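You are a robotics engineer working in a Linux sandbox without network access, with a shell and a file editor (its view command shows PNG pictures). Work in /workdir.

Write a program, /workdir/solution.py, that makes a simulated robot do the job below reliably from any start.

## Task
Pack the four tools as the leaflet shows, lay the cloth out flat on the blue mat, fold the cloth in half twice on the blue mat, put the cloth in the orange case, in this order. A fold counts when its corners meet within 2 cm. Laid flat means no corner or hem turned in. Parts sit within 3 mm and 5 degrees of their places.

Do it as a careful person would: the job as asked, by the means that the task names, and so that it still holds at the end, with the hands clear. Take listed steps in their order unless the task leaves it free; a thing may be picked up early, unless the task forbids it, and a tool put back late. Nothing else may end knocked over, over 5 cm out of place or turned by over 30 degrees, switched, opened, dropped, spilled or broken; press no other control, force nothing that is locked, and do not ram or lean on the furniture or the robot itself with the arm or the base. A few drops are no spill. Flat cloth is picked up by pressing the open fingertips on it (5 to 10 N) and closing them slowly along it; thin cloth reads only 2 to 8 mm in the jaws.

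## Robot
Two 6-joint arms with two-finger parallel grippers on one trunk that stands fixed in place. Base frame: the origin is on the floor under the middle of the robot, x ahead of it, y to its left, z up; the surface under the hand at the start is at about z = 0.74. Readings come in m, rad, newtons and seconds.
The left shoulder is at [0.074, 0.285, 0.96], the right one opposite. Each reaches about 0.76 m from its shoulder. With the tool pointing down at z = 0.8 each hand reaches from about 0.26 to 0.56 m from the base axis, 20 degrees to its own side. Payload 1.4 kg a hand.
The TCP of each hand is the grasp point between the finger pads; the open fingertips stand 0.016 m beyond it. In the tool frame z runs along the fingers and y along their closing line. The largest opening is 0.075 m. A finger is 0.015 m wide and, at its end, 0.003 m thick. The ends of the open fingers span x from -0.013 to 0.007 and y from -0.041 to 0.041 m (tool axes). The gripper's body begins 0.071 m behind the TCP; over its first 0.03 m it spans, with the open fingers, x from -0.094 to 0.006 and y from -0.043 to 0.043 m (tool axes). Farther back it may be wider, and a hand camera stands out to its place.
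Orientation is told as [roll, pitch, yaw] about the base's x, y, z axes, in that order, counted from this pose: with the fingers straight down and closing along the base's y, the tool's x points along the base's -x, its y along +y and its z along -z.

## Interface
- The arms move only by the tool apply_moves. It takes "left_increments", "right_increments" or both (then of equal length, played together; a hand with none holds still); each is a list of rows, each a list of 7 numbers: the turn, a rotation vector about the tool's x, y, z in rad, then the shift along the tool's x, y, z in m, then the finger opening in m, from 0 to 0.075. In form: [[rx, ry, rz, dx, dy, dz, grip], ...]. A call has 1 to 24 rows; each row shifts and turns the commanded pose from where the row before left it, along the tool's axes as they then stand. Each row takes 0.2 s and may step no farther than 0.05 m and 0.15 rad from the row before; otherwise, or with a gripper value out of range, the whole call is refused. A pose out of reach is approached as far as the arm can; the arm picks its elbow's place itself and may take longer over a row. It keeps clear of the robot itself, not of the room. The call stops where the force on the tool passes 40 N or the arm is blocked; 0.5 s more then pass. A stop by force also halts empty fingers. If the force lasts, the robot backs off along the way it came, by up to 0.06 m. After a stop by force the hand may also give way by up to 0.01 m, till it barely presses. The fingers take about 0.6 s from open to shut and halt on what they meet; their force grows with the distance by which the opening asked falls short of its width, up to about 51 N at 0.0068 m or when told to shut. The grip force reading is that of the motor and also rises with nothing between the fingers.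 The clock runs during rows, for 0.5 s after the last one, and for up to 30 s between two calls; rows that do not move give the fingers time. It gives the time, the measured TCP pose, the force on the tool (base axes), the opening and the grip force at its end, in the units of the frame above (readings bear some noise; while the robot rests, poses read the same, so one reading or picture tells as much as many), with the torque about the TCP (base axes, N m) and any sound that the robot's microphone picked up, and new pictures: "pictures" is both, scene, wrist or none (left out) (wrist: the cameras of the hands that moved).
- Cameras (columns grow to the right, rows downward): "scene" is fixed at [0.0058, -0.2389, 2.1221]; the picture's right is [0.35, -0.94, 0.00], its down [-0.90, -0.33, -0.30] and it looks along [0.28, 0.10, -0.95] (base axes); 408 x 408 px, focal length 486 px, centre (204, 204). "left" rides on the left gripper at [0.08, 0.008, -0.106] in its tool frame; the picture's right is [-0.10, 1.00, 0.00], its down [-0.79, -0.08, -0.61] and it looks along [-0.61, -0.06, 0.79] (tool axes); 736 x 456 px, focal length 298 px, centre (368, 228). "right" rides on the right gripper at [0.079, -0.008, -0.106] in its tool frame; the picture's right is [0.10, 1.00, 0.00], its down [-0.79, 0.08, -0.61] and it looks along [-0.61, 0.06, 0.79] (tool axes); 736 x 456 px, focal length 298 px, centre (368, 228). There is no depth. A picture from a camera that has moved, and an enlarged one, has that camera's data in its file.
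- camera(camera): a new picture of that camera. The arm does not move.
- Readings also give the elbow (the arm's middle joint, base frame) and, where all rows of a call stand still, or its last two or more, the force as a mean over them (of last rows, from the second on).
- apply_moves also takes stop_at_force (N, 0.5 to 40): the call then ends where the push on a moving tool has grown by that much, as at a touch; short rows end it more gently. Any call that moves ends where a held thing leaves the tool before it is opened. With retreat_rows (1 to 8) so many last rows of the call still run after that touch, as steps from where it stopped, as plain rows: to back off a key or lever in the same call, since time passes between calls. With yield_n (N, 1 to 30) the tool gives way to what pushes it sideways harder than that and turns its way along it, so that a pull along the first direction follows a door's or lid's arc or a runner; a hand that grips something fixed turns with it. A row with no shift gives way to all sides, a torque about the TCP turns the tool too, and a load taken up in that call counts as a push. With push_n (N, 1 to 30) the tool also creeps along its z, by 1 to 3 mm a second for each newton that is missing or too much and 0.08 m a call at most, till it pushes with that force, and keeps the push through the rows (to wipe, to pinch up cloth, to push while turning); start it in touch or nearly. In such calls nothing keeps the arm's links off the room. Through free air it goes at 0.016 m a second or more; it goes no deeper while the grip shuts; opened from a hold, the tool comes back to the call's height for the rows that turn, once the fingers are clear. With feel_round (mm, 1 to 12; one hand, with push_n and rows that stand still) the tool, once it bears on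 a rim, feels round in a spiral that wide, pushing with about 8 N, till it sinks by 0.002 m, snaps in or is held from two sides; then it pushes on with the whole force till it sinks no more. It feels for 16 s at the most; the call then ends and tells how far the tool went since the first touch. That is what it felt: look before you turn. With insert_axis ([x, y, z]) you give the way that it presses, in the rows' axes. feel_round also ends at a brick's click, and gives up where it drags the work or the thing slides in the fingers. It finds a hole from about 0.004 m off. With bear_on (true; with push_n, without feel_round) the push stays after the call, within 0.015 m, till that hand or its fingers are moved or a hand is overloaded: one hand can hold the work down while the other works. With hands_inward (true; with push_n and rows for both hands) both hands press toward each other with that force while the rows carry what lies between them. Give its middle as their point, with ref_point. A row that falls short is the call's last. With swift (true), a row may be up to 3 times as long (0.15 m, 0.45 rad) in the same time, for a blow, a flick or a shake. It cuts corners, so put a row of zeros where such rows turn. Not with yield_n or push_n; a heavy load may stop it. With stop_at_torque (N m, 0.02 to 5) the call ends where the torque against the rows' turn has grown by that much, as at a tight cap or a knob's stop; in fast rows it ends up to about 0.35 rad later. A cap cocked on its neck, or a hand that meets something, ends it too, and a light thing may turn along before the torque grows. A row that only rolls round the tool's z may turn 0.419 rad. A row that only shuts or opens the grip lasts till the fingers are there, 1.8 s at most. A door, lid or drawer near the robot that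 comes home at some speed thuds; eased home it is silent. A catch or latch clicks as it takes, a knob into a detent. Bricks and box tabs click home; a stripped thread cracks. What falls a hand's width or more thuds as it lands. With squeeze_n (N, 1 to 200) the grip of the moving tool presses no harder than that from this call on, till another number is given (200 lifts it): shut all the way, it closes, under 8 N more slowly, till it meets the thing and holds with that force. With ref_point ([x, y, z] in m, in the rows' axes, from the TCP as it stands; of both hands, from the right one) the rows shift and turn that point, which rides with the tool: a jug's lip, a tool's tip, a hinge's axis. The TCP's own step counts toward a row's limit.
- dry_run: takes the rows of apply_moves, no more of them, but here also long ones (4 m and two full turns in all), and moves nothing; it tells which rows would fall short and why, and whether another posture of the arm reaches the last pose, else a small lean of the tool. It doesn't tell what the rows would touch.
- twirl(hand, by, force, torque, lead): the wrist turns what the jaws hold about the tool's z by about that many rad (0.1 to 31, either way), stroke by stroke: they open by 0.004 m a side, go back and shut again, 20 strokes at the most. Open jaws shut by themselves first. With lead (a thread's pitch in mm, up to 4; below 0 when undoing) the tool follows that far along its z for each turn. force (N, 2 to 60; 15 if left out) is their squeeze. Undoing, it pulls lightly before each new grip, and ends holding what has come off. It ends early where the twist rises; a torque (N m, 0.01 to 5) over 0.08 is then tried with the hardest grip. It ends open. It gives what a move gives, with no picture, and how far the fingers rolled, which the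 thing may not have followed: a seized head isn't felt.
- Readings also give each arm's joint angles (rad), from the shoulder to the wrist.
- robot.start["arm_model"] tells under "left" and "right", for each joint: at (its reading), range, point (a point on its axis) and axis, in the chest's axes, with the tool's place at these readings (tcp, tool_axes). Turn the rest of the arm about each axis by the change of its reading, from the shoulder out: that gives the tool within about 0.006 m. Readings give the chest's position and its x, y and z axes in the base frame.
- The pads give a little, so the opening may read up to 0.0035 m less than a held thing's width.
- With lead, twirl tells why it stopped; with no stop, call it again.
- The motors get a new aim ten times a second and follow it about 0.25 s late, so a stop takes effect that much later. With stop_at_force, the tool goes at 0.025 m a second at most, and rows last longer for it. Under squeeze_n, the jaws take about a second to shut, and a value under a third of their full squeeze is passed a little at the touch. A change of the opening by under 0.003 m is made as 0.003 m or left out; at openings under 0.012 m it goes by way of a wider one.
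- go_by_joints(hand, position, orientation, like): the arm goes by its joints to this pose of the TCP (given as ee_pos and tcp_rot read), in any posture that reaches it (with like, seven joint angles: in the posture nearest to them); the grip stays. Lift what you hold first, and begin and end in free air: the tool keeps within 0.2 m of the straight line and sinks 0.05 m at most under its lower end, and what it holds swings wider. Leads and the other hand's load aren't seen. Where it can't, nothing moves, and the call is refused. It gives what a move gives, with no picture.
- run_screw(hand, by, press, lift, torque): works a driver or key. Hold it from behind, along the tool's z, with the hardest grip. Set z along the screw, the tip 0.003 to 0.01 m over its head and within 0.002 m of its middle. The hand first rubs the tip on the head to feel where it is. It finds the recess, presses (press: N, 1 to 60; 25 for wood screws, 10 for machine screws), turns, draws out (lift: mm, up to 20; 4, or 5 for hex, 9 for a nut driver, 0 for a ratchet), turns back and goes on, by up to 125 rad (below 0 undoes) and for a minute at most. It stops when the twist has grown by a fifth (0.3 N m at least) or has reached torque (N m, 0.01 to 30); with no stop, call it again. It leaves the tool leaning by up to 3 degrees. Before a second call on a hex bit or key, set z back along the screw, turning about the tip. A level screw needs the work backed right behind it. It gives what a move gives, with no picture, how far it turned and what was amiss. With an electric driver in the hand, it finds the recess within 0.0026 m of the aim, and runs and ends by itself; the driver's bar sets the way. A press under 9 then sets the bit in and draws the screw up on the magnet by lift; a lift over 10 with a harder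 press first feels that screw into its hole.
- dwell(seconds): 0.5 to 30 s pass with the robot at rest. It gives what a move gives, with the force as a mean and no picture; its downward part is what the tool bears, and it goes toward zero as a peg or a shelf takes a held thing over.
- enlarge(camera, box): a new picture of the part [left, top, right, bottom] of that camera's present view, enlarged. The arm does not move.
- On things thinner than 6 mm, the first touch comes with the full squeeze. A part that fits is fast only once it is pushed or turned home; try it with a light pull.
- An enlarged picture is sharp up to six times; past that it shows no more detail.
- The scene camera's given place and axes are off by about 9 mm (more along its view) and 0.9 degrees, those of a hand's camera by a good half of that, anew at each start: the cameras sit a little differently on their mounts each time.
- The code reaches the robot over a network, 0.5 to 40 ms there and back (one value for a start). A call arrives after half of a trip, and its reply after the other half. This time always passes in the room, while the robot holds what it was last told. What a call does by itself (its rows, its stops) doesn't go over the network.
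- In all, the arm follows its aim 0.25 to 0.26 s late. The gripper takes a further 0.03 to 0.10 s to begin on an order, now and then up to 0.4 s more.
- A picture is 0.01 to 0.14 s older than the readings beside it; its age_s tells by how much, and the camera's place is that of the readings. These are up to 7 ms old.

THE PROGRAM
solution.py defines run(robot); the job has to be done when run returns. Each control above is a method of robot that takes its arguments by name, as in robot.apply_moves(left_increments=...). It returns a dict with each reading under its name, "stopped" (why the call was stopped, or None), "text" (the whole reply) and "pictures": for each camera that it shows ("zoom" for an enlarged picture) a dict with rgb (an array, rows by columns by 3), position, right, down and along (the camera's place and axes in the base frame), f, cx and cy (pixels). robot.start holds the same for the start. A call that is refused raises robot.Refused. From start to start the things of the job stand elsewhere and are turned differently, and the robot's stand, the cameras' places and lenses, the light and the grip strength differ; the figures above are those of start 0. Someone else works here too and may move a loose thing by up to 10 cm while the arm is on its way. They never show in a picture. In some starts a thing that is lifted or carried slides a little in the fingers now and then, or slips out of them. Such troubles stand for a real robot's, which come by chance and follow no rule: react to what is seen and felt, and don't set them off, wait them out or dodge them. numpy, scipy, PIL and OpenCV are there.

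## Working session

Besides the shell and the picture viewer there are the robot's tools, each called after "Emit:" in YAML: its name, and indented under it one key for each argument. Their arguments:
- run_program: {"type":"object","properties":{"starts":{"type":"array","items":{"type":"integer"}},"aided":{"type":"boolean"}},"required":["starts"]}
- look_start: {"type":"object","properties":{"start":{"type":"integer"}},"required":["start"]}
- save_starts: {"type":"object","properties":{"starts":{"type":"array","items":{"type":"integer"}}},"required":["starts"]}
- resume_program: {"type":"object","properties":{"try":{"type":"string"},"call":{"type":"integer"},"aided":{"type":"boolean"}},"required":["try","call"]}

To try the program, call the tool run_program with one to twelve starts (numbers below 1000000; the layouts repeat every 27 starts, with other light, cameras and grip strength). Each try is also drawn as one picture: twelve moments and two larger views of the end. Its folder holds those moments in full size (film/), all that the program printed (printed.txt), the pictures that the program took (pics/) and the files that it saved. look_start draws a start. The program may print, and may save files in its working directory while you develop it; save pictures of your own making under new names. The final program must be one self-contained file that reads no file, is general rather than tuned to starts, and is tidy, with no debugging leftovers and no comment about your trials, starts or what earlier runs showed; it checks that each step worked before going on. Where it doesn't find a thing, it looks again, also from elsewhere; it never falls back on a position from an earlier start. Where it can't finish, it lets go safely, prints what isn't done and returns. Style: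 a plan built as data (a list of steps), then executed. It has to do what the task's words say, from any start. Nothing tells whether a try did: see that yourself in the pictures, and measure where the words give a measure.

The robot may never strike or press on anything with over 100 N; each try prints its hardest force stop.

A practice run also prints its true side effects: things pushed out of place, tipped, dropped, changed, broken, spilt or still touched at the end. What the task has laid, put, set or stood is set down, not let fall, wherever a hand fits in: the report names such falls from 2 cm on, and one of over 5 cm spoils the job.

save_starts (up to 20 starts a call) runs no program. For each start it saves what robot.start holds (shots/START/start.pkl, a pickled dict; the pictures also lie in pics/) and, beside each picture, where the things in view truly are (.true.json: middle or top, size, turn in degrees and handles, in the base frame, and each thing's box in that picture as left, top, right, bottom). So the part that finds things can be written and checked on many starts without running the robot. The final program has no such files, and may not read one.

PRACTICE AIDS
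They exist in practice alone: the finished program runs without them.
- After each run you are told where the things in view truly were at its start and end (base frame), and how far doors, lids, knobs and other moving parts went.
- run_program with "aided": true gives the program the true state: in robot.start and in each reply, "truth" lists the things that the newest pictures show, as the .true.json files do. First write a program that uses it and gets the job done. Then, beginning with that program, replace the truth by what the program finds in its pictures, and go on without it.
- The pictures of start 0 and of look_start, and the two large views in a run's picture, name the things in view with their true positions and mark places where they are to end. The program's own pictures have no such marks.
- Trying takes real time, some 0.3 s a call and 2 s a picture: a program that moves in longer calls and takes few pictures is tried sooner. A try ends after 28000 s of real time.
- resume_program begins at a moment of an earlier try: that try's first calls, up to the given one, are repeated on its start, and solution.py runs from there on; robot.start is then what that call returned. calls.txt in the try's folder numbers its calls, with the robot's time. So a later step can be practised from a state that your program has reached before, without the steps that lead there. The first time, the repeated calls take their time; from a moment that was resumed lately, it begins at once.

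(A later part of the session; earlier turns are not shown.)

```bash
cd /workdir/dev; cat q.py; cat src/75_fold.py; cat src/60_sheet.py; cat src/70_cloth.py
```

```text
from tools import *
r=sys.argv[1];a=int(sys.argv[2]) if len(sys.argv)>2 else 0
seg(r,a,999)
N=[n for n in viewnums(r) if n>=a];print(N)
ims=[raw(r,n)[20:420,70:670].copy() for n in N]
for i,n in zip(ims,N): cv2.putText(i,str(n),(5,25),0,0.9,(255,255,255),2)
show(ims,4,scale=0.72)
# ------------------------------------------------ folding and stowing the cloth

WIDE, FIRM = 0.044, 18.0
SLANT = along(np.radians(55))


def check_fold(sheet, ahead, breadth):
    """Make sure that the outline is half a cloth long toward ahead, and of the given breadth."""
    lengths, dents, _ = sheet.sides(ahead)
    errors = lengths - [CLOTH / 2, breadth, CLOTH / 2, breadth]
    if errors.min() < -0.03 or errors.max() > 0.025 or dents.max() > 0.02:
        raise Trouble("the fold is not neat")
    return sheet


def fold_once(rig, sheet):
    """Lift the cloth by its middle line and lay it down doubled, at a slant that lets both hands get at it again."""
    sides = {"right": sheet.side_middle(AHEAD, 0), "left": sheet.side_middle(AHEAD, 2)}
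    take_cloth(rig, sheet, [Pinch(hand, spot + 0.014 * inward, left_of(inward), 2 * inward, play=0.1, leeway=0.0)
                            for hand, (spot, inward) in sides.items()], [(WIDE, FIRM)], exactly=True)
    DBG.cloth("pinched"); rig.look("left", learn=False); rig.look("right", learn=False)  #dbg
    site = site_on_mat(rig, [0.385, 0.02 + rig.mat[1] / 3], (np.abs(left_of(SLANT)) / 2 + SLANT / 4) * CLOTH)
    lay_out(rig, CLOTH / 2 - 0.015, site + (CLOTH / 4 - 0.015) * SLANT, SLANT, left_of(SLANT), slack=-0.004, floor=0.008)
    topple_ridge(rig, SIDE, SLANT)
    return watch_mat(rig)


def edge_seen(view, spot, inward):
    """Where the cloth begins on the line through a spot, by the mean of the places of two open fingers."""
    steps = np.arange(-0.04, 0.06, 0.0005)
    lines = spot + np.multiply.outer([-WIDE / 2, WIDE / 2], left_of(inward))[:, None] + steps[:, None] * inward
    yellow = view.sample(is_yellowish(view.rgb), view.pixels(at(lines, MAT_Z + 0.001))) > 0.5
    if not yellow.any(1).all() or yellow[:, 0].any():
        raise Trouble("the cloth has been moved")
    return spot + steps[yellow.argmax(1)].mean() * inward


def bare_lower_layer(rig, R, edge, inward):
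    """Push the upper layer back from the doubled cloth's open edge. Gives the middle of the lower layer's edge."""
    arm, bared = rig.arms["right"], 0.0
    edge = edge_seen(rig.look("right", learn=False), edge, inward)
    for _ in range(3):
        p = toe_pose(edge + (0.024 + bared) * inward, R)
        press_down(rig, {"right": (p, R)}, 5.0)
        start = arm.tip[:2]
        stroke = max(0.014 - bared, 0.008) * inward
        rig.go("right", *arm.pressing(p + at(stroke, 0.0), R, 5.0, 2.0 * inward), step=0.007, rest=1)
        pushed = (arm.tip[:2] - start) @ inward
        rig.go("right", toe_pose(edge + 0.02 * inward, R) + 0.025 * UP, R, step=0.02, rest=1)
        before, edge = edge, edge_seen(rig.look("right", learn=False), edge, inward)
        bared = max(bared + pushed - (edge - before) @ inward, 0.0)
        DBG.log("bared", round(pushed, 4), round(bared, 4)); DBG.cloth("bared")  #dbg
        if bared > 0.011:
            return edge
    raise Trouble("the lower layer could not be bared")


def toe_pose(spot, R):
    """The TCP's place when the narrow side of the fingertips stands on the mat at a spot."""
    return at(spot, MAT_Z) - R @ [0.0075, 0.0, TIP]


def fold_again(rig, sheet):
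    """Lift the doubled cloth by its short middle line and lay it down in four layers.

    A pinch takes only the layer that it stands on, so at the open edge it has to stand on the lower one.
    """
    (edge, inward), (crease, back) = sheet.side_middle(SLANT, 3), sheet.side_middle(SLANT, 1)
    plan = plan_pinches(rig, sheet, [
        Pinch("right", edge + 0.014 * inward, left_of(inward), 2 * inward, play=0.1, leeway=0.0, tilt=0.4),
        Pinch("left", crease + 0.012 * back, left_of(back), 0.5 * back, play=0.1, leeway=0.0)], WIDE, 0.02 * inward, FIRM)
    if plan is None:
        raise Trouble("the hands have no room at the doubled cloth")
    poses = plan[0]
    rig.travel({hand: (p + 0.035 * UP, R, WIDE) for hand, (p, R) in poses.items()}, rest=1)
    R = poses["right"][1]
    edge = bare_lower_layer(rig, R, edge, inward)
    poses["right"] = toe_pose(edge + 0.006 * inward, R), R
    press_down(rig, poses, FIRM, exactly=True)
    [rig.look(h, window=(248,125,488,274)) for h in SIDE]  #dbg
    close_on_cloth(rig, poses, dict.fromkeys(SIDE, np.zeros(3)), WIDE, FIRM)
    [rig.look(h, window=(248,125,488,274)) for h in SIDE]  #dbg
    rig.shift(poses, 0.025 * UP, step=0.02, rest=1)
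    DBG.cloth("pinched"); rig.look("right", learn=False); rig.look("left", learn=False); DBG.checkpoint()  #dbg
    way = -left_of(along(np.radians(70)))
    site = site_on_mat(rig, [0.38, -0.02], CLOTH / 4 + 0.03)
    lay_out(rig, CLOTH / 2 - 0.015, site + (CLOTH / 4 - 0.015) * way, way, left_of(way), slack=-0.004, floor=0.008)
    rig.look("right", learn=False); rig.look("left", learn=False); DBG.checkpoint()  #dbg
    rig.shift(SIDE, np.zeros(3), grip=0.03, rows=2, rest=1)
    rig.shift(SIDE, 0.07 * UP, step=0.018)
    DBG.cloth("released")  #dbg
    return watch_mat(rig)


def stow_cloth(rig, sheet, middle):
    """Take the folded cloth by the middle of its spine and lay it in the case."""
    rig.park("left")
    right, left = sheet.quad(-left_of(along(np.radians(70))))[1:3]
    inward = left_of(unit(left - right))
    spine = (left + right) / 2
    spine = spine - sheet.depth([spine])[0] * inward
    take_cloth(rig, sheet, [Pinch("right", spine - 0.02 * inward, inward, -2 * left_of(inward), from_side=True, play=0.1, leeway=0.0)],
               ((0.042, 4.0), (0.056, 7.0)), exactly=True)
    rig.look("right", learn=False); DBG.cloth("taken")  #dbg
    arm, way, depth = rig.arms["right"], -left_of(AHEAD), CLOTH / 2 - 0.015
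    heading, tip = attitude(arm.pose[1])[0], arm.tip
    last = heading + wrap(bearing(way) - bearing(-inward))
    carry_cloth(rig, [{"right": stop} for stop in (
        (tip + at(0.2 * depth * inward, 0.5 * depth), heading), (at(tip[:2] + 0.4 * depth * inward, MAT_Z + depth + 0.06), heading))], step=0.025, rest=1)
    rig.survey("left", [arm.tip, arm.tip - depth * UP], (0.25, 0.35), upright=-0.5); DBG.cloth("packet hung")  #dbg
    rig.look("right", learn=False)  #dbg
    carry_cloth(rig, [{"right": (at(middle - 0.065 * way, MAT_Z + depth + 0.06), last)}], step=0.025, rest=2)
    carry_cloth(rig, [{"right": (at(middle + y * way, MAT_Z + z), last)} for y, z in (
        (-0.065, depth + 0.02), (-0.04, 0.8 * depth), (0.0, 0.5 * depth), (0.04, 0.03), (0.06, 0.014))], step=0.018)
    rig.look("right", learn=False); DBG.cloth("in case")  #dbg
    rig.shift(["right"], at(0.008 * way, 0.0), grip=0.022, rows=2, rest=1)
    rig.shift(["right"], at(0.008 * way, 0.008), at(0.008 * way, 0.08), step=0.018)
    DBG.cloth("stowed")  #dbg
# ------------------------------------------------------- the cloth's outline

CLOTH = 0.308
AHEAD = np.array([1.0, 0.0])


class Corner:
    """A convex point of the cloth's outline; its flaw is below one if it looks like a free corner."""

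    def __init__(self, sheet, index):
        self.index, self.point = index, sheet.rim[index]
        self.stretches = [sheet.stretch(index, way) for way in (1, -1)]
        self.lengths = [norm(stretch[-1] - stretch[0]) for stretch in self.stretches]
        self.inward = unit(sum(unit(sheet.walk(index, way, 0.03)[-1] - self.point) for way in (1, -1)))
        fits = [self.fitted([sheet.walk(index, way, reach)[3:] for way in (1, -1)]) for reach in (0.045, 0.08)]
        self.flaw, self.angle, self.apex = min(fits, key=lambda fit: fit[0])

    def fitted(self, arms):
        ways = np.array([unit(arm[len(arm) // 2:].mean(0) - arm[:len(arm) // 2].mean(0)) for arm in arms])
        angle = np.arccos(np.clip(ways[0] @ ways[1], -1, 1))
        gaps = [normal @ (arm.mean(0) - self.point) for normal, arm in zip(left_of(ways), arms)]
        apex = self.point + np.linalg.lstsq(left_of(ways), gaps, rcond=0.1)[0]
        bluntness = (self.point - apex) @ self.inward
        flaws = (angle - np.pi / 2) / 0.4, max(bluntness - 0.003, 0) / 0.008, max(0.06 - min(self.lengths), 0) / 0.03
        return np.linalg.norm(flaws), angle, apex


class Sheet:
    """The patch of the table that the cloth covers in all of some views; its rim runs anticlockwise."""

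    CELL, RIM_STEP = 0.0015, 0.002
    ORIGIN, CELLS = np.array([0.15, -0.62]), (920, 420)

    def __init__(self, views, level=MAT_Z + 0.002):
        rows, columns = np.indices(self.CELLS)
        grid = at(self.ORIGIN + self.CELL * np.dstack([columns, rows]), level)
        cloth, self.bare = np.zeros(self.CELLS, bool), np.zeros(self.CELLS, bool)
        for view in views:
            pixels = view.pixels(grid)
            inside = ((pixels > 1) & (pixels < view.size - 2)).all(-1)
            pixels = pixels[inside]
            free, yellow = view.free(pixels), is_cloth(view.rgb)
            cloth[inside] |= free & (view.sample(yellow, pixels) > 0.5)
            self.bare[inside] |= free & (view.sample(~yellow & ~is_yellowish(view.rgb), pixels) > 0.5)
        found = patches(grown(grown(cloth & ~self.bare, -1), 1), 0.002 / self.CELL ** 2)
        if not found:
            raise Trouble("the cloth is not in view")
        self.views, self.mask = views, ndimage.binary_fill_holes(found[0])
        self.area = self.mask.sum() * self.CELL ** 2
        inside, outside = (cv2.distanceTransform(m.astype(np.uint8), cv2.DIST_L2, 5) for m in (self.mask, ~self.mask))
        self.depths = (inside - outside) * self.CELL
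        self.hidden = self.spots(grown(self.mask, 3) & grown(~cloth & ~self.bare & ~self.mask, -1))
        rim = ndimage.gaussian_filter1d(outline(self.mask)[0][::-1] * self.CELL + self.ORIGIN, 1.2, 0, mode="wrap")
        run = np.r_[0, np.cumsum(norm(np.diff(rim, axis=0)))]
        self.rim = np.array([np.interp(np.arange(0, run[-1], self.RIM_STEP), run, x) for x in rim.T]).T
        self.middle = self.spots(self.mask).mean(0)
        DBG.dump("sheet", dict(rim=self.rim, views=[getattr(v, "n", 0) for v in views], hidden=self.hidden))  #dbg

    def spots(self, mask):
        return self.ORIGIN + self.CELL * np.argwhere(mask)[:, ::-1]

    def depth(self, points):
        """How far points lie inside the rim."""
        cells = (np.asarray(points) - self.ORIGIN) / self.CELL
        return ndimage.map_coordinates(self.depths, [cells[..., 1], cells[..., 0]], order=1, mode="nearest")

    def walk(self, index, way, length):
        return self.rim[(index + way * np.arange(int(length / self.RIM_STEP))) % len(self.rim)]

    def stretch(self, index, way):
        """The rim from a point on, for as long as it runs straight."""
        points = self.walk(index, way, 1.25 * CLOTH)
        offsets = points - points[0]
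        chords = unit(offsets)
        strays = np.abs(np.tril(left_of(chords) @ offsets.T)).max(1)
        bent = np.flatnonzero(strays > 0.008 + 0.03 * norm(offsets))
        if not len(bent):
            return points
        last = np.abs(offsets[:bent[0]] @ left_of(chords[bent[0]])).argmax()
        return points[:max(last, bent[0] - 20, 2) + 1]

    def corners(self):
        back, ahead = (unit(np.roll(self.rim, k, 0) - self.rim) for k in (9, -9))
        turn = np.arctan2((left_of(-back) * ahead).sum(1), (-back * ahead).sum(1))
        peaks = (turn == ndimage.maximum_filter1d(turn, 21, mode="wrap")) & (turn > 0.6)
        return [Corner(self, index) for index in np.flatnonzero(peaks)]

    def footing(self, tips, sideways, reach):
        """The least shift that puts fingertips, lying along sideways, wholly on the cloth."""
        ends = np.vstack([tips + 0.007 * sideways, tips - 0.007 * sideways])
        shifts = box(*[np.arange(-reach, reach + 1e-6, 0.002)] * 2, (0,))[:, :2]
        depth = self.depth(ends + shifts[:, None]).min(1)
        return shifts[(norm(shifts) + 6 * np.maximum(0.006 - depth, 0)).argmin()]

    def frame(self, ahead=AHEAD):
        """The corners of the least rectangle around the rim, anticlockwise from the near right one, facing ahead."""
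        points = cv2.boxPoints(cv2.minAreaRect((self.rim * 1000).astype(np.float32))) / 1000.0
        offsets = points - points.mean(0)
        return points[np.argsort(wrap(bearing(offsets) - bearing(ahead)))]

    def quad(self, ahead=AHEAD):
        """The rim's outermost points toward the frame's corners."""
        frame = self.frame(ahead)
        outward = unit(frame - np.roll(frame, 1, 0)) + unit(frame - np.roll(frame, -1, 0))
        return self.rim[(self.rim @ outward.T).argmax(0)]

    def square(self, ahead=AHEAD):
        """Where the lines meet that run along the middle parts of the four sides; curled corners do not shift them."""
        frame, lines = self.frame(ahead), []
        for start, end in zip(frame, np.roll(frame, -1, 0)):
            way = unit(end - start)
            run, depth = (self.rim - start) @ way, (self.rim - start) @ left_of(way)
            near = (np.abs(run / norm(end - start) - 0.5) < 0.36) & (depth < 0.04)
            run, depth, weights = run[near], depth[near], None
            for _ in range(3):
                slope, offset = np.polyfit(run, depth, 1, w=weights)
                weights = 1 / (1 + np.maximum(depth - slope * run - offset, 0) / 0.002)
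            normal = left_of(way + slope * left_of(way))
            lines.append(np.r_[normal, normal @ (start + offset * left_of(way))])
        return np.array([np.linalg.solve(pair[:, :2], pair[:, 2]) for pair in np.stack([np.roll(lines, 1, 0), lines], 1)])

    def side_middle(self, ahead, side):
        """The rim's point halfway along the right, far, left or near side (0 to 3), and the way inward from it."""
        start, end = np.roll(self.square(ahead), -side, 0)[:2]
        middle, inward = (start + end) / 2, left_of(unit(end - start))
        return middle - self.depth([middle + 0.01 * inward])[0] * inward + 0.01 * inward, inward

    def sides(self, ahead=AHEAD):
        """The lengths of the quad's right, far, left and near side, and how far the rim caves in and bulges at each."""
        quad = self.quad(ahead)
        depths = self.depth(np.linspace(quad, np.roll(quad, -1, 0), 21, axis=1)[:, 2:-2])
        DBG.log("sides", *[np.round(x * 1000).astype(int) for x in (norm(np.roll(quad, -1, 0) - quad), -depths.min(1), depths.max(1))], round(self.area / CLOTH ** 2, 3), np.round(self.middle, 3))  #dbg
        return norm(np.roll(quad, -1, 0) - quad), -depths.min(1), depths.max(1)

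    def differs(self, view, near, radius=0.06):
        """Whether a new view shows the cloth elsewhere around a spot."""
        points = near + box(*[np.linspace(-radius, radius, 25)] * 2, (0,))[:, :2]
        depth, pixels = self.depth(points), view.pixels(at(points, MAT_Z))
        inside = view.free(pixels) & (depth > 0.006)
        return (inside & (view.sample(is_cloth(view.rgb), pixels) < 0.5)).sum() > max(5, 0.2 * inside.sum())
< truncated lines 266-414 >
...= MAT_Z + depth + 0.045
    carry_cloth(rig, [stop(at(middle[:2] + (start - middle[:2]) * u ** 2, middle[2] + (top - middle[2]) * np.sin(u * np.pi / 2)),
                           span, min(1.0, 1.3 * u)) for u in np.linspace(0.15, 1, 6)], rest=2)
    for _ in range(4 * (slack is None)):
        span = norm(hands_line()) + 0.055
        carry_cloth(rig, [stop(at(start, top), span)], step=0.012, rest=1)
        DBG.log("stretch", round(span, 3), round(norm(hands_line()), 3))  #dbg
        if span - norm(hands_line()) > 0.024 or span > 1.4 * CLOTH:
            span = norm(hands_line()) + 0.016
            break
    DBG.cloth("hung")  #dbg
    carry_cloth(rig, [stop(at(start + share * (end - start), MAT_Z + z), span) for share, z in (
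        (0.0, depth + 0.02), (0.3, 0.72 * depth), (0.6, 0.36 * depth + floor / 3), (0.87, floor + 0.006), (1.0, floor))],
        step=0.028)
    DBG.cloth("laid")  #dbg
    return norm(hands_line())


def topple_ridge(rig, hands, outward, **options):
    """Open so that the inner finger stays and then brushes the pinched ridge over."""
    rig.shift(hands, at(0.02 * outward, 0.0), grip=0.04, rows=4, rest=1, **options)
    rig.shift(hands, at(0.025 * outward, 0.006), at(0.03 * outward, 0.06), step=0.018, **options)
    DBG.cloth("released")  #dbg


def press_hem_flat(rig, sheet, outward, width=0.046, force=6.0):
    """Set the pinched corners down, press them, and open while drawing them outward."""
    stroke = (width / 2 + 0.012) * outward
    starts = {hand: arm.tip[:2] - 0.012 * outward for hand, arm in rig.arms.items()}
    plan = plan_pinches(rig, sheet, [Pinch(hand, start + stroke, outward, -8 * rig.arms[hand].pose[1][:2, 0], play=0.6, leeway=0.0)
                                     for hand, start in starts.items()], width)
    if plan is None:
        return topple_ridge(rig, SIDE, outward)
    rig.trace([{hand: (*rig.arms[hand].pressing(p - at(stroke, 0.0), R, force), 0.0) for hand, (p, R) in plan[0].items()}],
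              step=0.012, rest=1)
    rig.trace([{hand: (*rig.arms[hand].pressing(p, R, force, 2.0 * outward), width) for hand, (p, R) in plan[0].items()}],
              rows=8, rest=2)
    rig.shift(SIDE, 0.06 * UP, step=0.025)
    DBG.cloth("released")  #dbg


def stroke_cloth(rig, sheet, touches, stroke, width=0.004, force=5.5):
    """Press fingertips on the cloth and draw them along by stroke. Tells whether they had room for it."""
    length, way = norm(stroke), unit(stroke)
    plan = plan_pinches(rig, sheet, touches, width, stroke)
    if plan is None:
        return False
    poses = plan[0]
    rig.travel({hand: (p + 0.035 * UP, R, width) for hand, (p, R) in poses.items()})
    press_down(rig, poses, force, exactly=True)
    starts, pulls = {hand: rig.arms[hand].tip[:2] for hand in poses}, dict.fromkeys(poses, 0.6 * force)
    for _ in range(3):
        rig.trace([{hand: (*rig.arms[hand].pressing(p + at(stroke, 0.0), R, force, pulls[hand] * way), None)
                    for hand, (p, R) in poses.items()}], step=0.012, rest=1)
        shorts = {hand: length - (rig.arms[hand].tip[:2] - starts[hand]) @ way for hand in poses}
        DBG.log("stroke", round(length, 3), np.round(list(shorts.values()), 3))  #dbg
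        if max(shorts.values()) < 0.004:
            break
        pulls = {hand: pulls[hand] + np.clip(150 * shorts[hand], 0, 2.5) for hand in poses}
    rig.shift(poses, 0.035 * UP, step=0.025)
    DBG.cloth("stroked")  #dbg
    return True


def unpinch(rig, width=0.044):
    """Set pinched ridges down and spread them again."""
    poses = {hand: arm.pressing(arm.pose[0] + (MAT_Z + 0.004 - arm.tip[2]) * UP, arm.pose[1], 5.0)
             for hand, arm in rig.arms.items() if arm.holding}
    if poses:
        rig.trace([{hand: (*pose, None) for hand, pose in poses.items()}], step=0.015)
        rig.trace([{hand: (*pose, width) for hand, pose in poses.items()}], rows=5, rest=1)
        rig.shift(poses, 0.05 * UP)


def put_cloth_down(rig):
    """Lower whatever the hands still hold of the cloth onto the mat and let go."""
    rig.recover()
    holding = [hand for hand, arm in rig.arms.items() if arm.holding]
    if all(rig.arms[hand].tip[2] < 0.80 for hand in holding):
        return unpinch(rig)
    for hand in holding:
        arm = rig.arms[hand]
        if not rig.arms[OTHER[hand]].holding:
            rig.park(OTHER[hand])
        near_mat = np.clip(arm.tip[:2], rig.mat[:2] - [0.06, 0.12], rig.mat[:2] + [0.12, 0.2])
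        stops = np.linspace(arm.tip, at(near_mat, MAT_Z + 0.02), 5)[1:]
        rig.carry([{hand: (tip, (attitude(arm.pose[1])[0], 0, 0))} for tip in stops])
        rig.set_grip(hand, 0.03, rest=1)
        rig.shift([hand], 0.07 * UP)


def patch_of_table(middle, half_x, half_y):
    spots = at(middle, MAT_Z) + box(np.linspace(-half_x, half_x, 5), np.linspace(-half_y, half_y, 5), (0,))
    return spots[spots[:, 0] > 0.19]


def complete_sheet(rig, views, hands):
    """The cloth's outline, with more views of whatever part of it is hidden."""
    sheet = Sheet(views)
    for _ in range(2):
        if len(sheet.hidden) < 12:
            break
        spots = at(sheet.hidden[::len(sheet.hidden) // 12], MAT_Z)
        hand = min(hands, key=lambda h: norm(spots.mean(0) - shoulder(h)))
        sheet = Sheet(sheet.views + [rig.survey(hand, spots, (0.25, 0.45), upright=2)])
    return sheet


def watch_mat(rig):
    """The cloth's outline as both hands see it from above the mat's near side."""
    poses, _ = rig.posed({hand: ([0.285, 0.8 * rig.mat[1] + 0.115 * SIDE[hand], 1.0], (0, 0, 0)) for hand in SIDE},
                         {hand: (None, DOWN) for hand in SIDE})
    rig.travel({hand: (*pose, 0.0) for hand, pose in poses.items()}, rest=1)
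    views = [rig.look(hand) for hand in SIDE]
    try:
        return complete_sheet(rig, views, SIDE)
    except Trouble:
        return find_cloth(rig)


def watch_patch(rig, hand, patch):
    """The cloth's outline on a patch of the table, from two sides."""
    view = rig.survey(hand, patch, (0.25, 0.45), upright=2)
    return Sheet([view, rig.survey(hand, patch, (0.25, 0.45), upright=2, away_from=[view.p])])


def find_cloth(rig):
    """Look for the cloth beside the mat and on it."""
    rig.park("right")
    for shift in ([0.0, 0.33], [0.0, 0.05], [0.1, 0.45], [-0.05, 0.55]):
        view = rig.survey("left", patch_of_table(rig.mat[:2] + shift, 0.15, 0.17), (0.3, 0.5), upright=2)
        try:
            rough = Sheet([view])
        except Trouble:
            continue
        spots = at(rough.rim[::len(rough.rim) // 20], MAT_Z)
        return complete_sheet(rig, [view, rig.survey("left", spots, (0.3, 0.5), upright=2, away_from=[view.p])], ["left"])
    raise Trouble("the cloth is nowhere to be seen")


# -------------------------------------------------------- spreading the cloth

def site_on_mat(rig, wanted, half):
    """The place nearest to a wanted one at which a thing of some half size lies on the mat."""
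    play = np.maximum(MAT_HALF - half - 0.014, 0)
    return np.clip(wanted, rig.mat[:2] - play, rig.mat[:2] + play)


def cloth_site(rig):
    return site_on_mat(rig, [0.40, max(0.0, 0.02 + rig.mat[1] / 2)], CLOTH / 2)


def hem_pinch(hand, corner, other_end, inward, doubled):
    """A pinch at one end of an edge whose ridge runs along that edge; farther in, it takes only the top layer."""
    deep = 0.022 * (doubled and corner.angle > 1.15)
    way = unit(other_end - corner.point)
    return Pinch(hand, corner.point + (0.014 + deep) * way + deep * inward, inward, 0.3 * way, from_side=True, leeway=0.024)


def lay_by_hem(rig, sheet, way):
    """Lay the cloth, held at both ends of an edge, at its site or a little beyond. Gives the side that trailed."""
    hem, site = 0.048, cloth_site(rig) + 0.04 * np.maximum(way, 0)
    lay_out(rig, CLOTH - hem, site + way * (CLOTH / 2 - hem - 0.012), way, left_of(AHEAD))
    press_hem_flat(rig, sheet, way)
    return -way


def open_crumple(rig, sheet, tried):
    """Find an edge of a crumpled cloth and lay it out by that edge. Gives the side that trailed.

    Drawn out by a tip, the cloth ends in a corner; spread between tip and corner, a third corner trails.
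    """
    rig.park("right")
    tips = sorted(sheet.corners(), key=lambda c: min(c.flaw, 0.9 + 0.5 * c.angle) - 8 * norm(c.point - sheet.middle)
                  + sum(norm(c.point - spot) < 0.03 for spot in tried))
    pinches = (Pinch("left", tip.point + 0.02 * tip.inward, left_of(tip.inward), -0.3 * tip.inward, play=1.0) for tip in tips)
    pinch = next((pinch for pinch in pinches if plan_pinches(rig, sheet, [pinch])), None)
    if pinch is None:
        raise Trouble("no tip of the cloth is in reach")
    tried.append(pinch.spot)
    take_cloth(rig, sheet, [pinch])
    left, y = rig.arms["left"], max(rig.mat[1] - 0.17, -0.13)
    heading = attitude(left.pose[1])[0]
    carry_cloth(rig, [{"left": stop} for stop in (
        (at(left.tip, 0.86), heading), ((0.18 + left.tip[0] / 2, left.tip[1], 1.02), heading / 2),
        ((0.36, (left.tip[1] + y) / 2, 1.13), 0.0), ((0.33, y + 0.04, 1.16), -0.3), ((0.32, y, 1.15), -0.4))], rest=2)
    carry_cloth(rig, [{"left": stop} for stop in (
        ((0.34, y + 0.07, 1.09), -0.2), ((0.38, y + 0.19, 0.99), 0.3), ((0.42, y + 0.3, 0.87), 0.8), ((0.45, y + 0.39, 0.77), 1.2))])
    DBG.cloth("drawn")  #dbg

    sheet = watch_patch(rig, "right", patch_of_table([0.35, y + 0.1], 0.09, 0.11))
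    tail = Corner(sheet, int(norm(sheet.rim - left.tip[:2]).argmax()))
    side = int(tail.lengths[1] > tail.lengths[0])
    edge = tail.stretches[side]
    spot = edge[min(len(edge) - 8, 25)] if len(edge) > 20 else tail.point
    inward = unit(unit(left.tip[:2] - spot) + (1 - 2 * side) * left_of(unit(edge[-1] - edge[0])))
    take_cloth(rig, sheet, [Pinch("right", spot + 0.02 * inward, left_of(inward), play=1.2, leeway=0.016)])
    y = max(rig.mat[1] + 0.03, 0.02)
    span = lay_out(rig, 0.22, np.array([0.30, y]), -AHEAD, left_of(AHEAD))
    topple_ridge(rig, ["right"], -AHEAD)

    sheet = watch_patch(rig, "right", patch_of_table([0.46, y], 0.09, 0.13))
    corners = [c for c in sheet.corners() if norm(c.point - left.tip[:2]) > 0.15] or sheet.corners()
    apex = max(corners, key=lambda c: c.point[0] - 0.015 * min(c.flaw, 2) + 0.2 * min(norm(c.point - left.tip[:2]), CLOTH))
    DBG.log("apex", round(span, 3), np.round(apex.point, 3), round(apex.flaw, 1))  #dbg
    inward = left_of(unit(left.tip[:2] - apex.point))
    take_cloth(rig, sheet, [hem_pinch("right", apex, left.tip[:2], inward, span > 1.12 * CLOTH)])
    return lay_by_hem(rig, sheet, AHEAD)


def likely_edges(sheet, trailing):
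    """Pairs of corners, with the cloth on their left, likeliest to be the ends of an edge first."""
    hindmost = (sheet.rim @ trailing).max()
    edges = []
    for first, second in itertools.permutations(sheet.corners(), 2):
        ends = np.array([first.point, second.point])
        length, inward = norm(ends[1] - ends[0]), left_of(unit(ends[1] - ends[0]))
        beyond = ((ends[0] - sheet.rim) @ inward).max()
        doubt = (2 * abs(length - CLOTH) + 1.2 * beyond + 0.02 * (min(first.flaw, 2.5) + min(second.flaw, 2.5))
                 + 0.1 * (hindmost - ends @ trailing).sum())
        if length > 0.19 and doubt < 0.3:
            edges.append((doubt, first, second))
    return [edge[1:] for edge in sorted(edges, key=lambda edge: edge[0])]


def lay_by_edge(rig, sheet, trailing):
    """Lift the cloth by both ends of an edge and lay it on its site. Gives the side that trailed, or None."""
    for ends in likely_edges(sheet, trailing)[:4]:
        inward = left_of(unit(ends[1].point - ends[0].point))
        shares = [(("right", "left"), AHEAD), (("left", "right"), -AHEAD)][::1 if inward[0] < 0 else -1]
        for hands, way in shares[:1 if abs(inward[0]) > 0.6 else 2]:
            pinches = [hem_pinch(hands[k], ends[k], ends[1 - k].point, inward, sheet.area < 0.62 * CLOTH ** 2) for k in (0, 1)]
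            if plan_pinches(rig, sheet, pinches):
                DBG.log("edge", np.round([c.point for c in ends], 3).tolist(), way[0])  #dbg
                take_cloth(rig, sheet, pinches)
                return lay_by_hem(rig, sheet, way)
    return None


def slide_cloth(rig, sheet, stroke):
    """Press on the edge that faces a way and draw the cloth along, which also unrolls what is turned under behind."""
    way = unit(stroke)
    right, left = sheet.quad(way)[1:3]
    shares = ({hand: 0.5 + 0.28 * SIDE[hand] * np.sign(way[0]) for hand in SIDE} if abs(way[0]) > 0.7
              else {"left" if way[1] > 0 else "right": 0.5})
    DBG.log("slide", np.round(stroke, 3))  #dbg
    return stroke_cloth(rig, sheet, [Pinch(hand, right + share * (left - right) - 0.014 * way, unit(left - right), play=0.4, leeway=0.03)
                                     for hand, share in shares.items()], stroke, 0.07, 6.0)


def overhang(rig, sheet):
    """How far the cloth reaches over the mat's border, along x and along y."""
    return (np.abs(place((0, 0, -rig.mat[2]), sheet.rim - rig.mat[:2])) - MAT_HALF).max(0)


def spread_cloth(rig, sheet):
    """Lay the cloth out, again and again if need be, till its outline is a whole square on the mat."""
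    tried, slides = [], 0
    trailing = -AHEAD if (np.abs(sheet.middle - rig.mat[:2]) < MAT_HALF).all() else None
    for _ in range(16):
        lengths, dents, bulges = sheet.sides()
        frame, offset = sheet.frame(), cloth_site(rig) - sheet.middle
        square = (sheet.area > 0.88 * CLOTH ** 2 and lengths.min() > CLOTH - 0.05 and lengths.max() < CLOTH + 0.025
                  and abs(bearing(frame[1] - frame[0])) < 0.25)
        flat = (square and sheet.area > 0.96 * CLOTH ** 2 and lengths.min() > CLOTH - 0.013 and dents.max() < 0.009
                and bulges.max() < 0.013)
        astray = np.maximum(overhang(rig, sheet) + 0.003, np.abs(offset) - 0.04)
        if flat and astray.max() < 0:
            return sheet
        stroke = None
        if flat:
            stroke = np.clip(offset, -0.07, 0.07) * np.eye(2)[astray.argmax()]
        elif square and slides < 2 and trailing is not None and lengths[1::2].max() > CLOTH - 0.013:
            stroke = 0.05 * trailing
        try:
            slides += 1
            if stroke is None or slides > 4 or not slide_cloth(rig, sheet, stroke):
                slides = 0
                trailing = None if trailing is None else lay_by_edge(rig, sheet, trailing)
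                if trailing is None:
                    trailing = open_crumple(rig, sheet, tried)
        except Trouble as trouble:
            DBG.log("TROUBLE", trouble, where(trouble))  #dbg
            put_cloth_down(rig)
            trailing = AHEAD if trailing is None else trailing
        sheet = watch_mat(rig)
        DBG.checkpoint(sheet_views=[v.n for v in sheet.views], trailing=trailing)  #dbg
    raise Trouble("the cloth does not lie flat")
```

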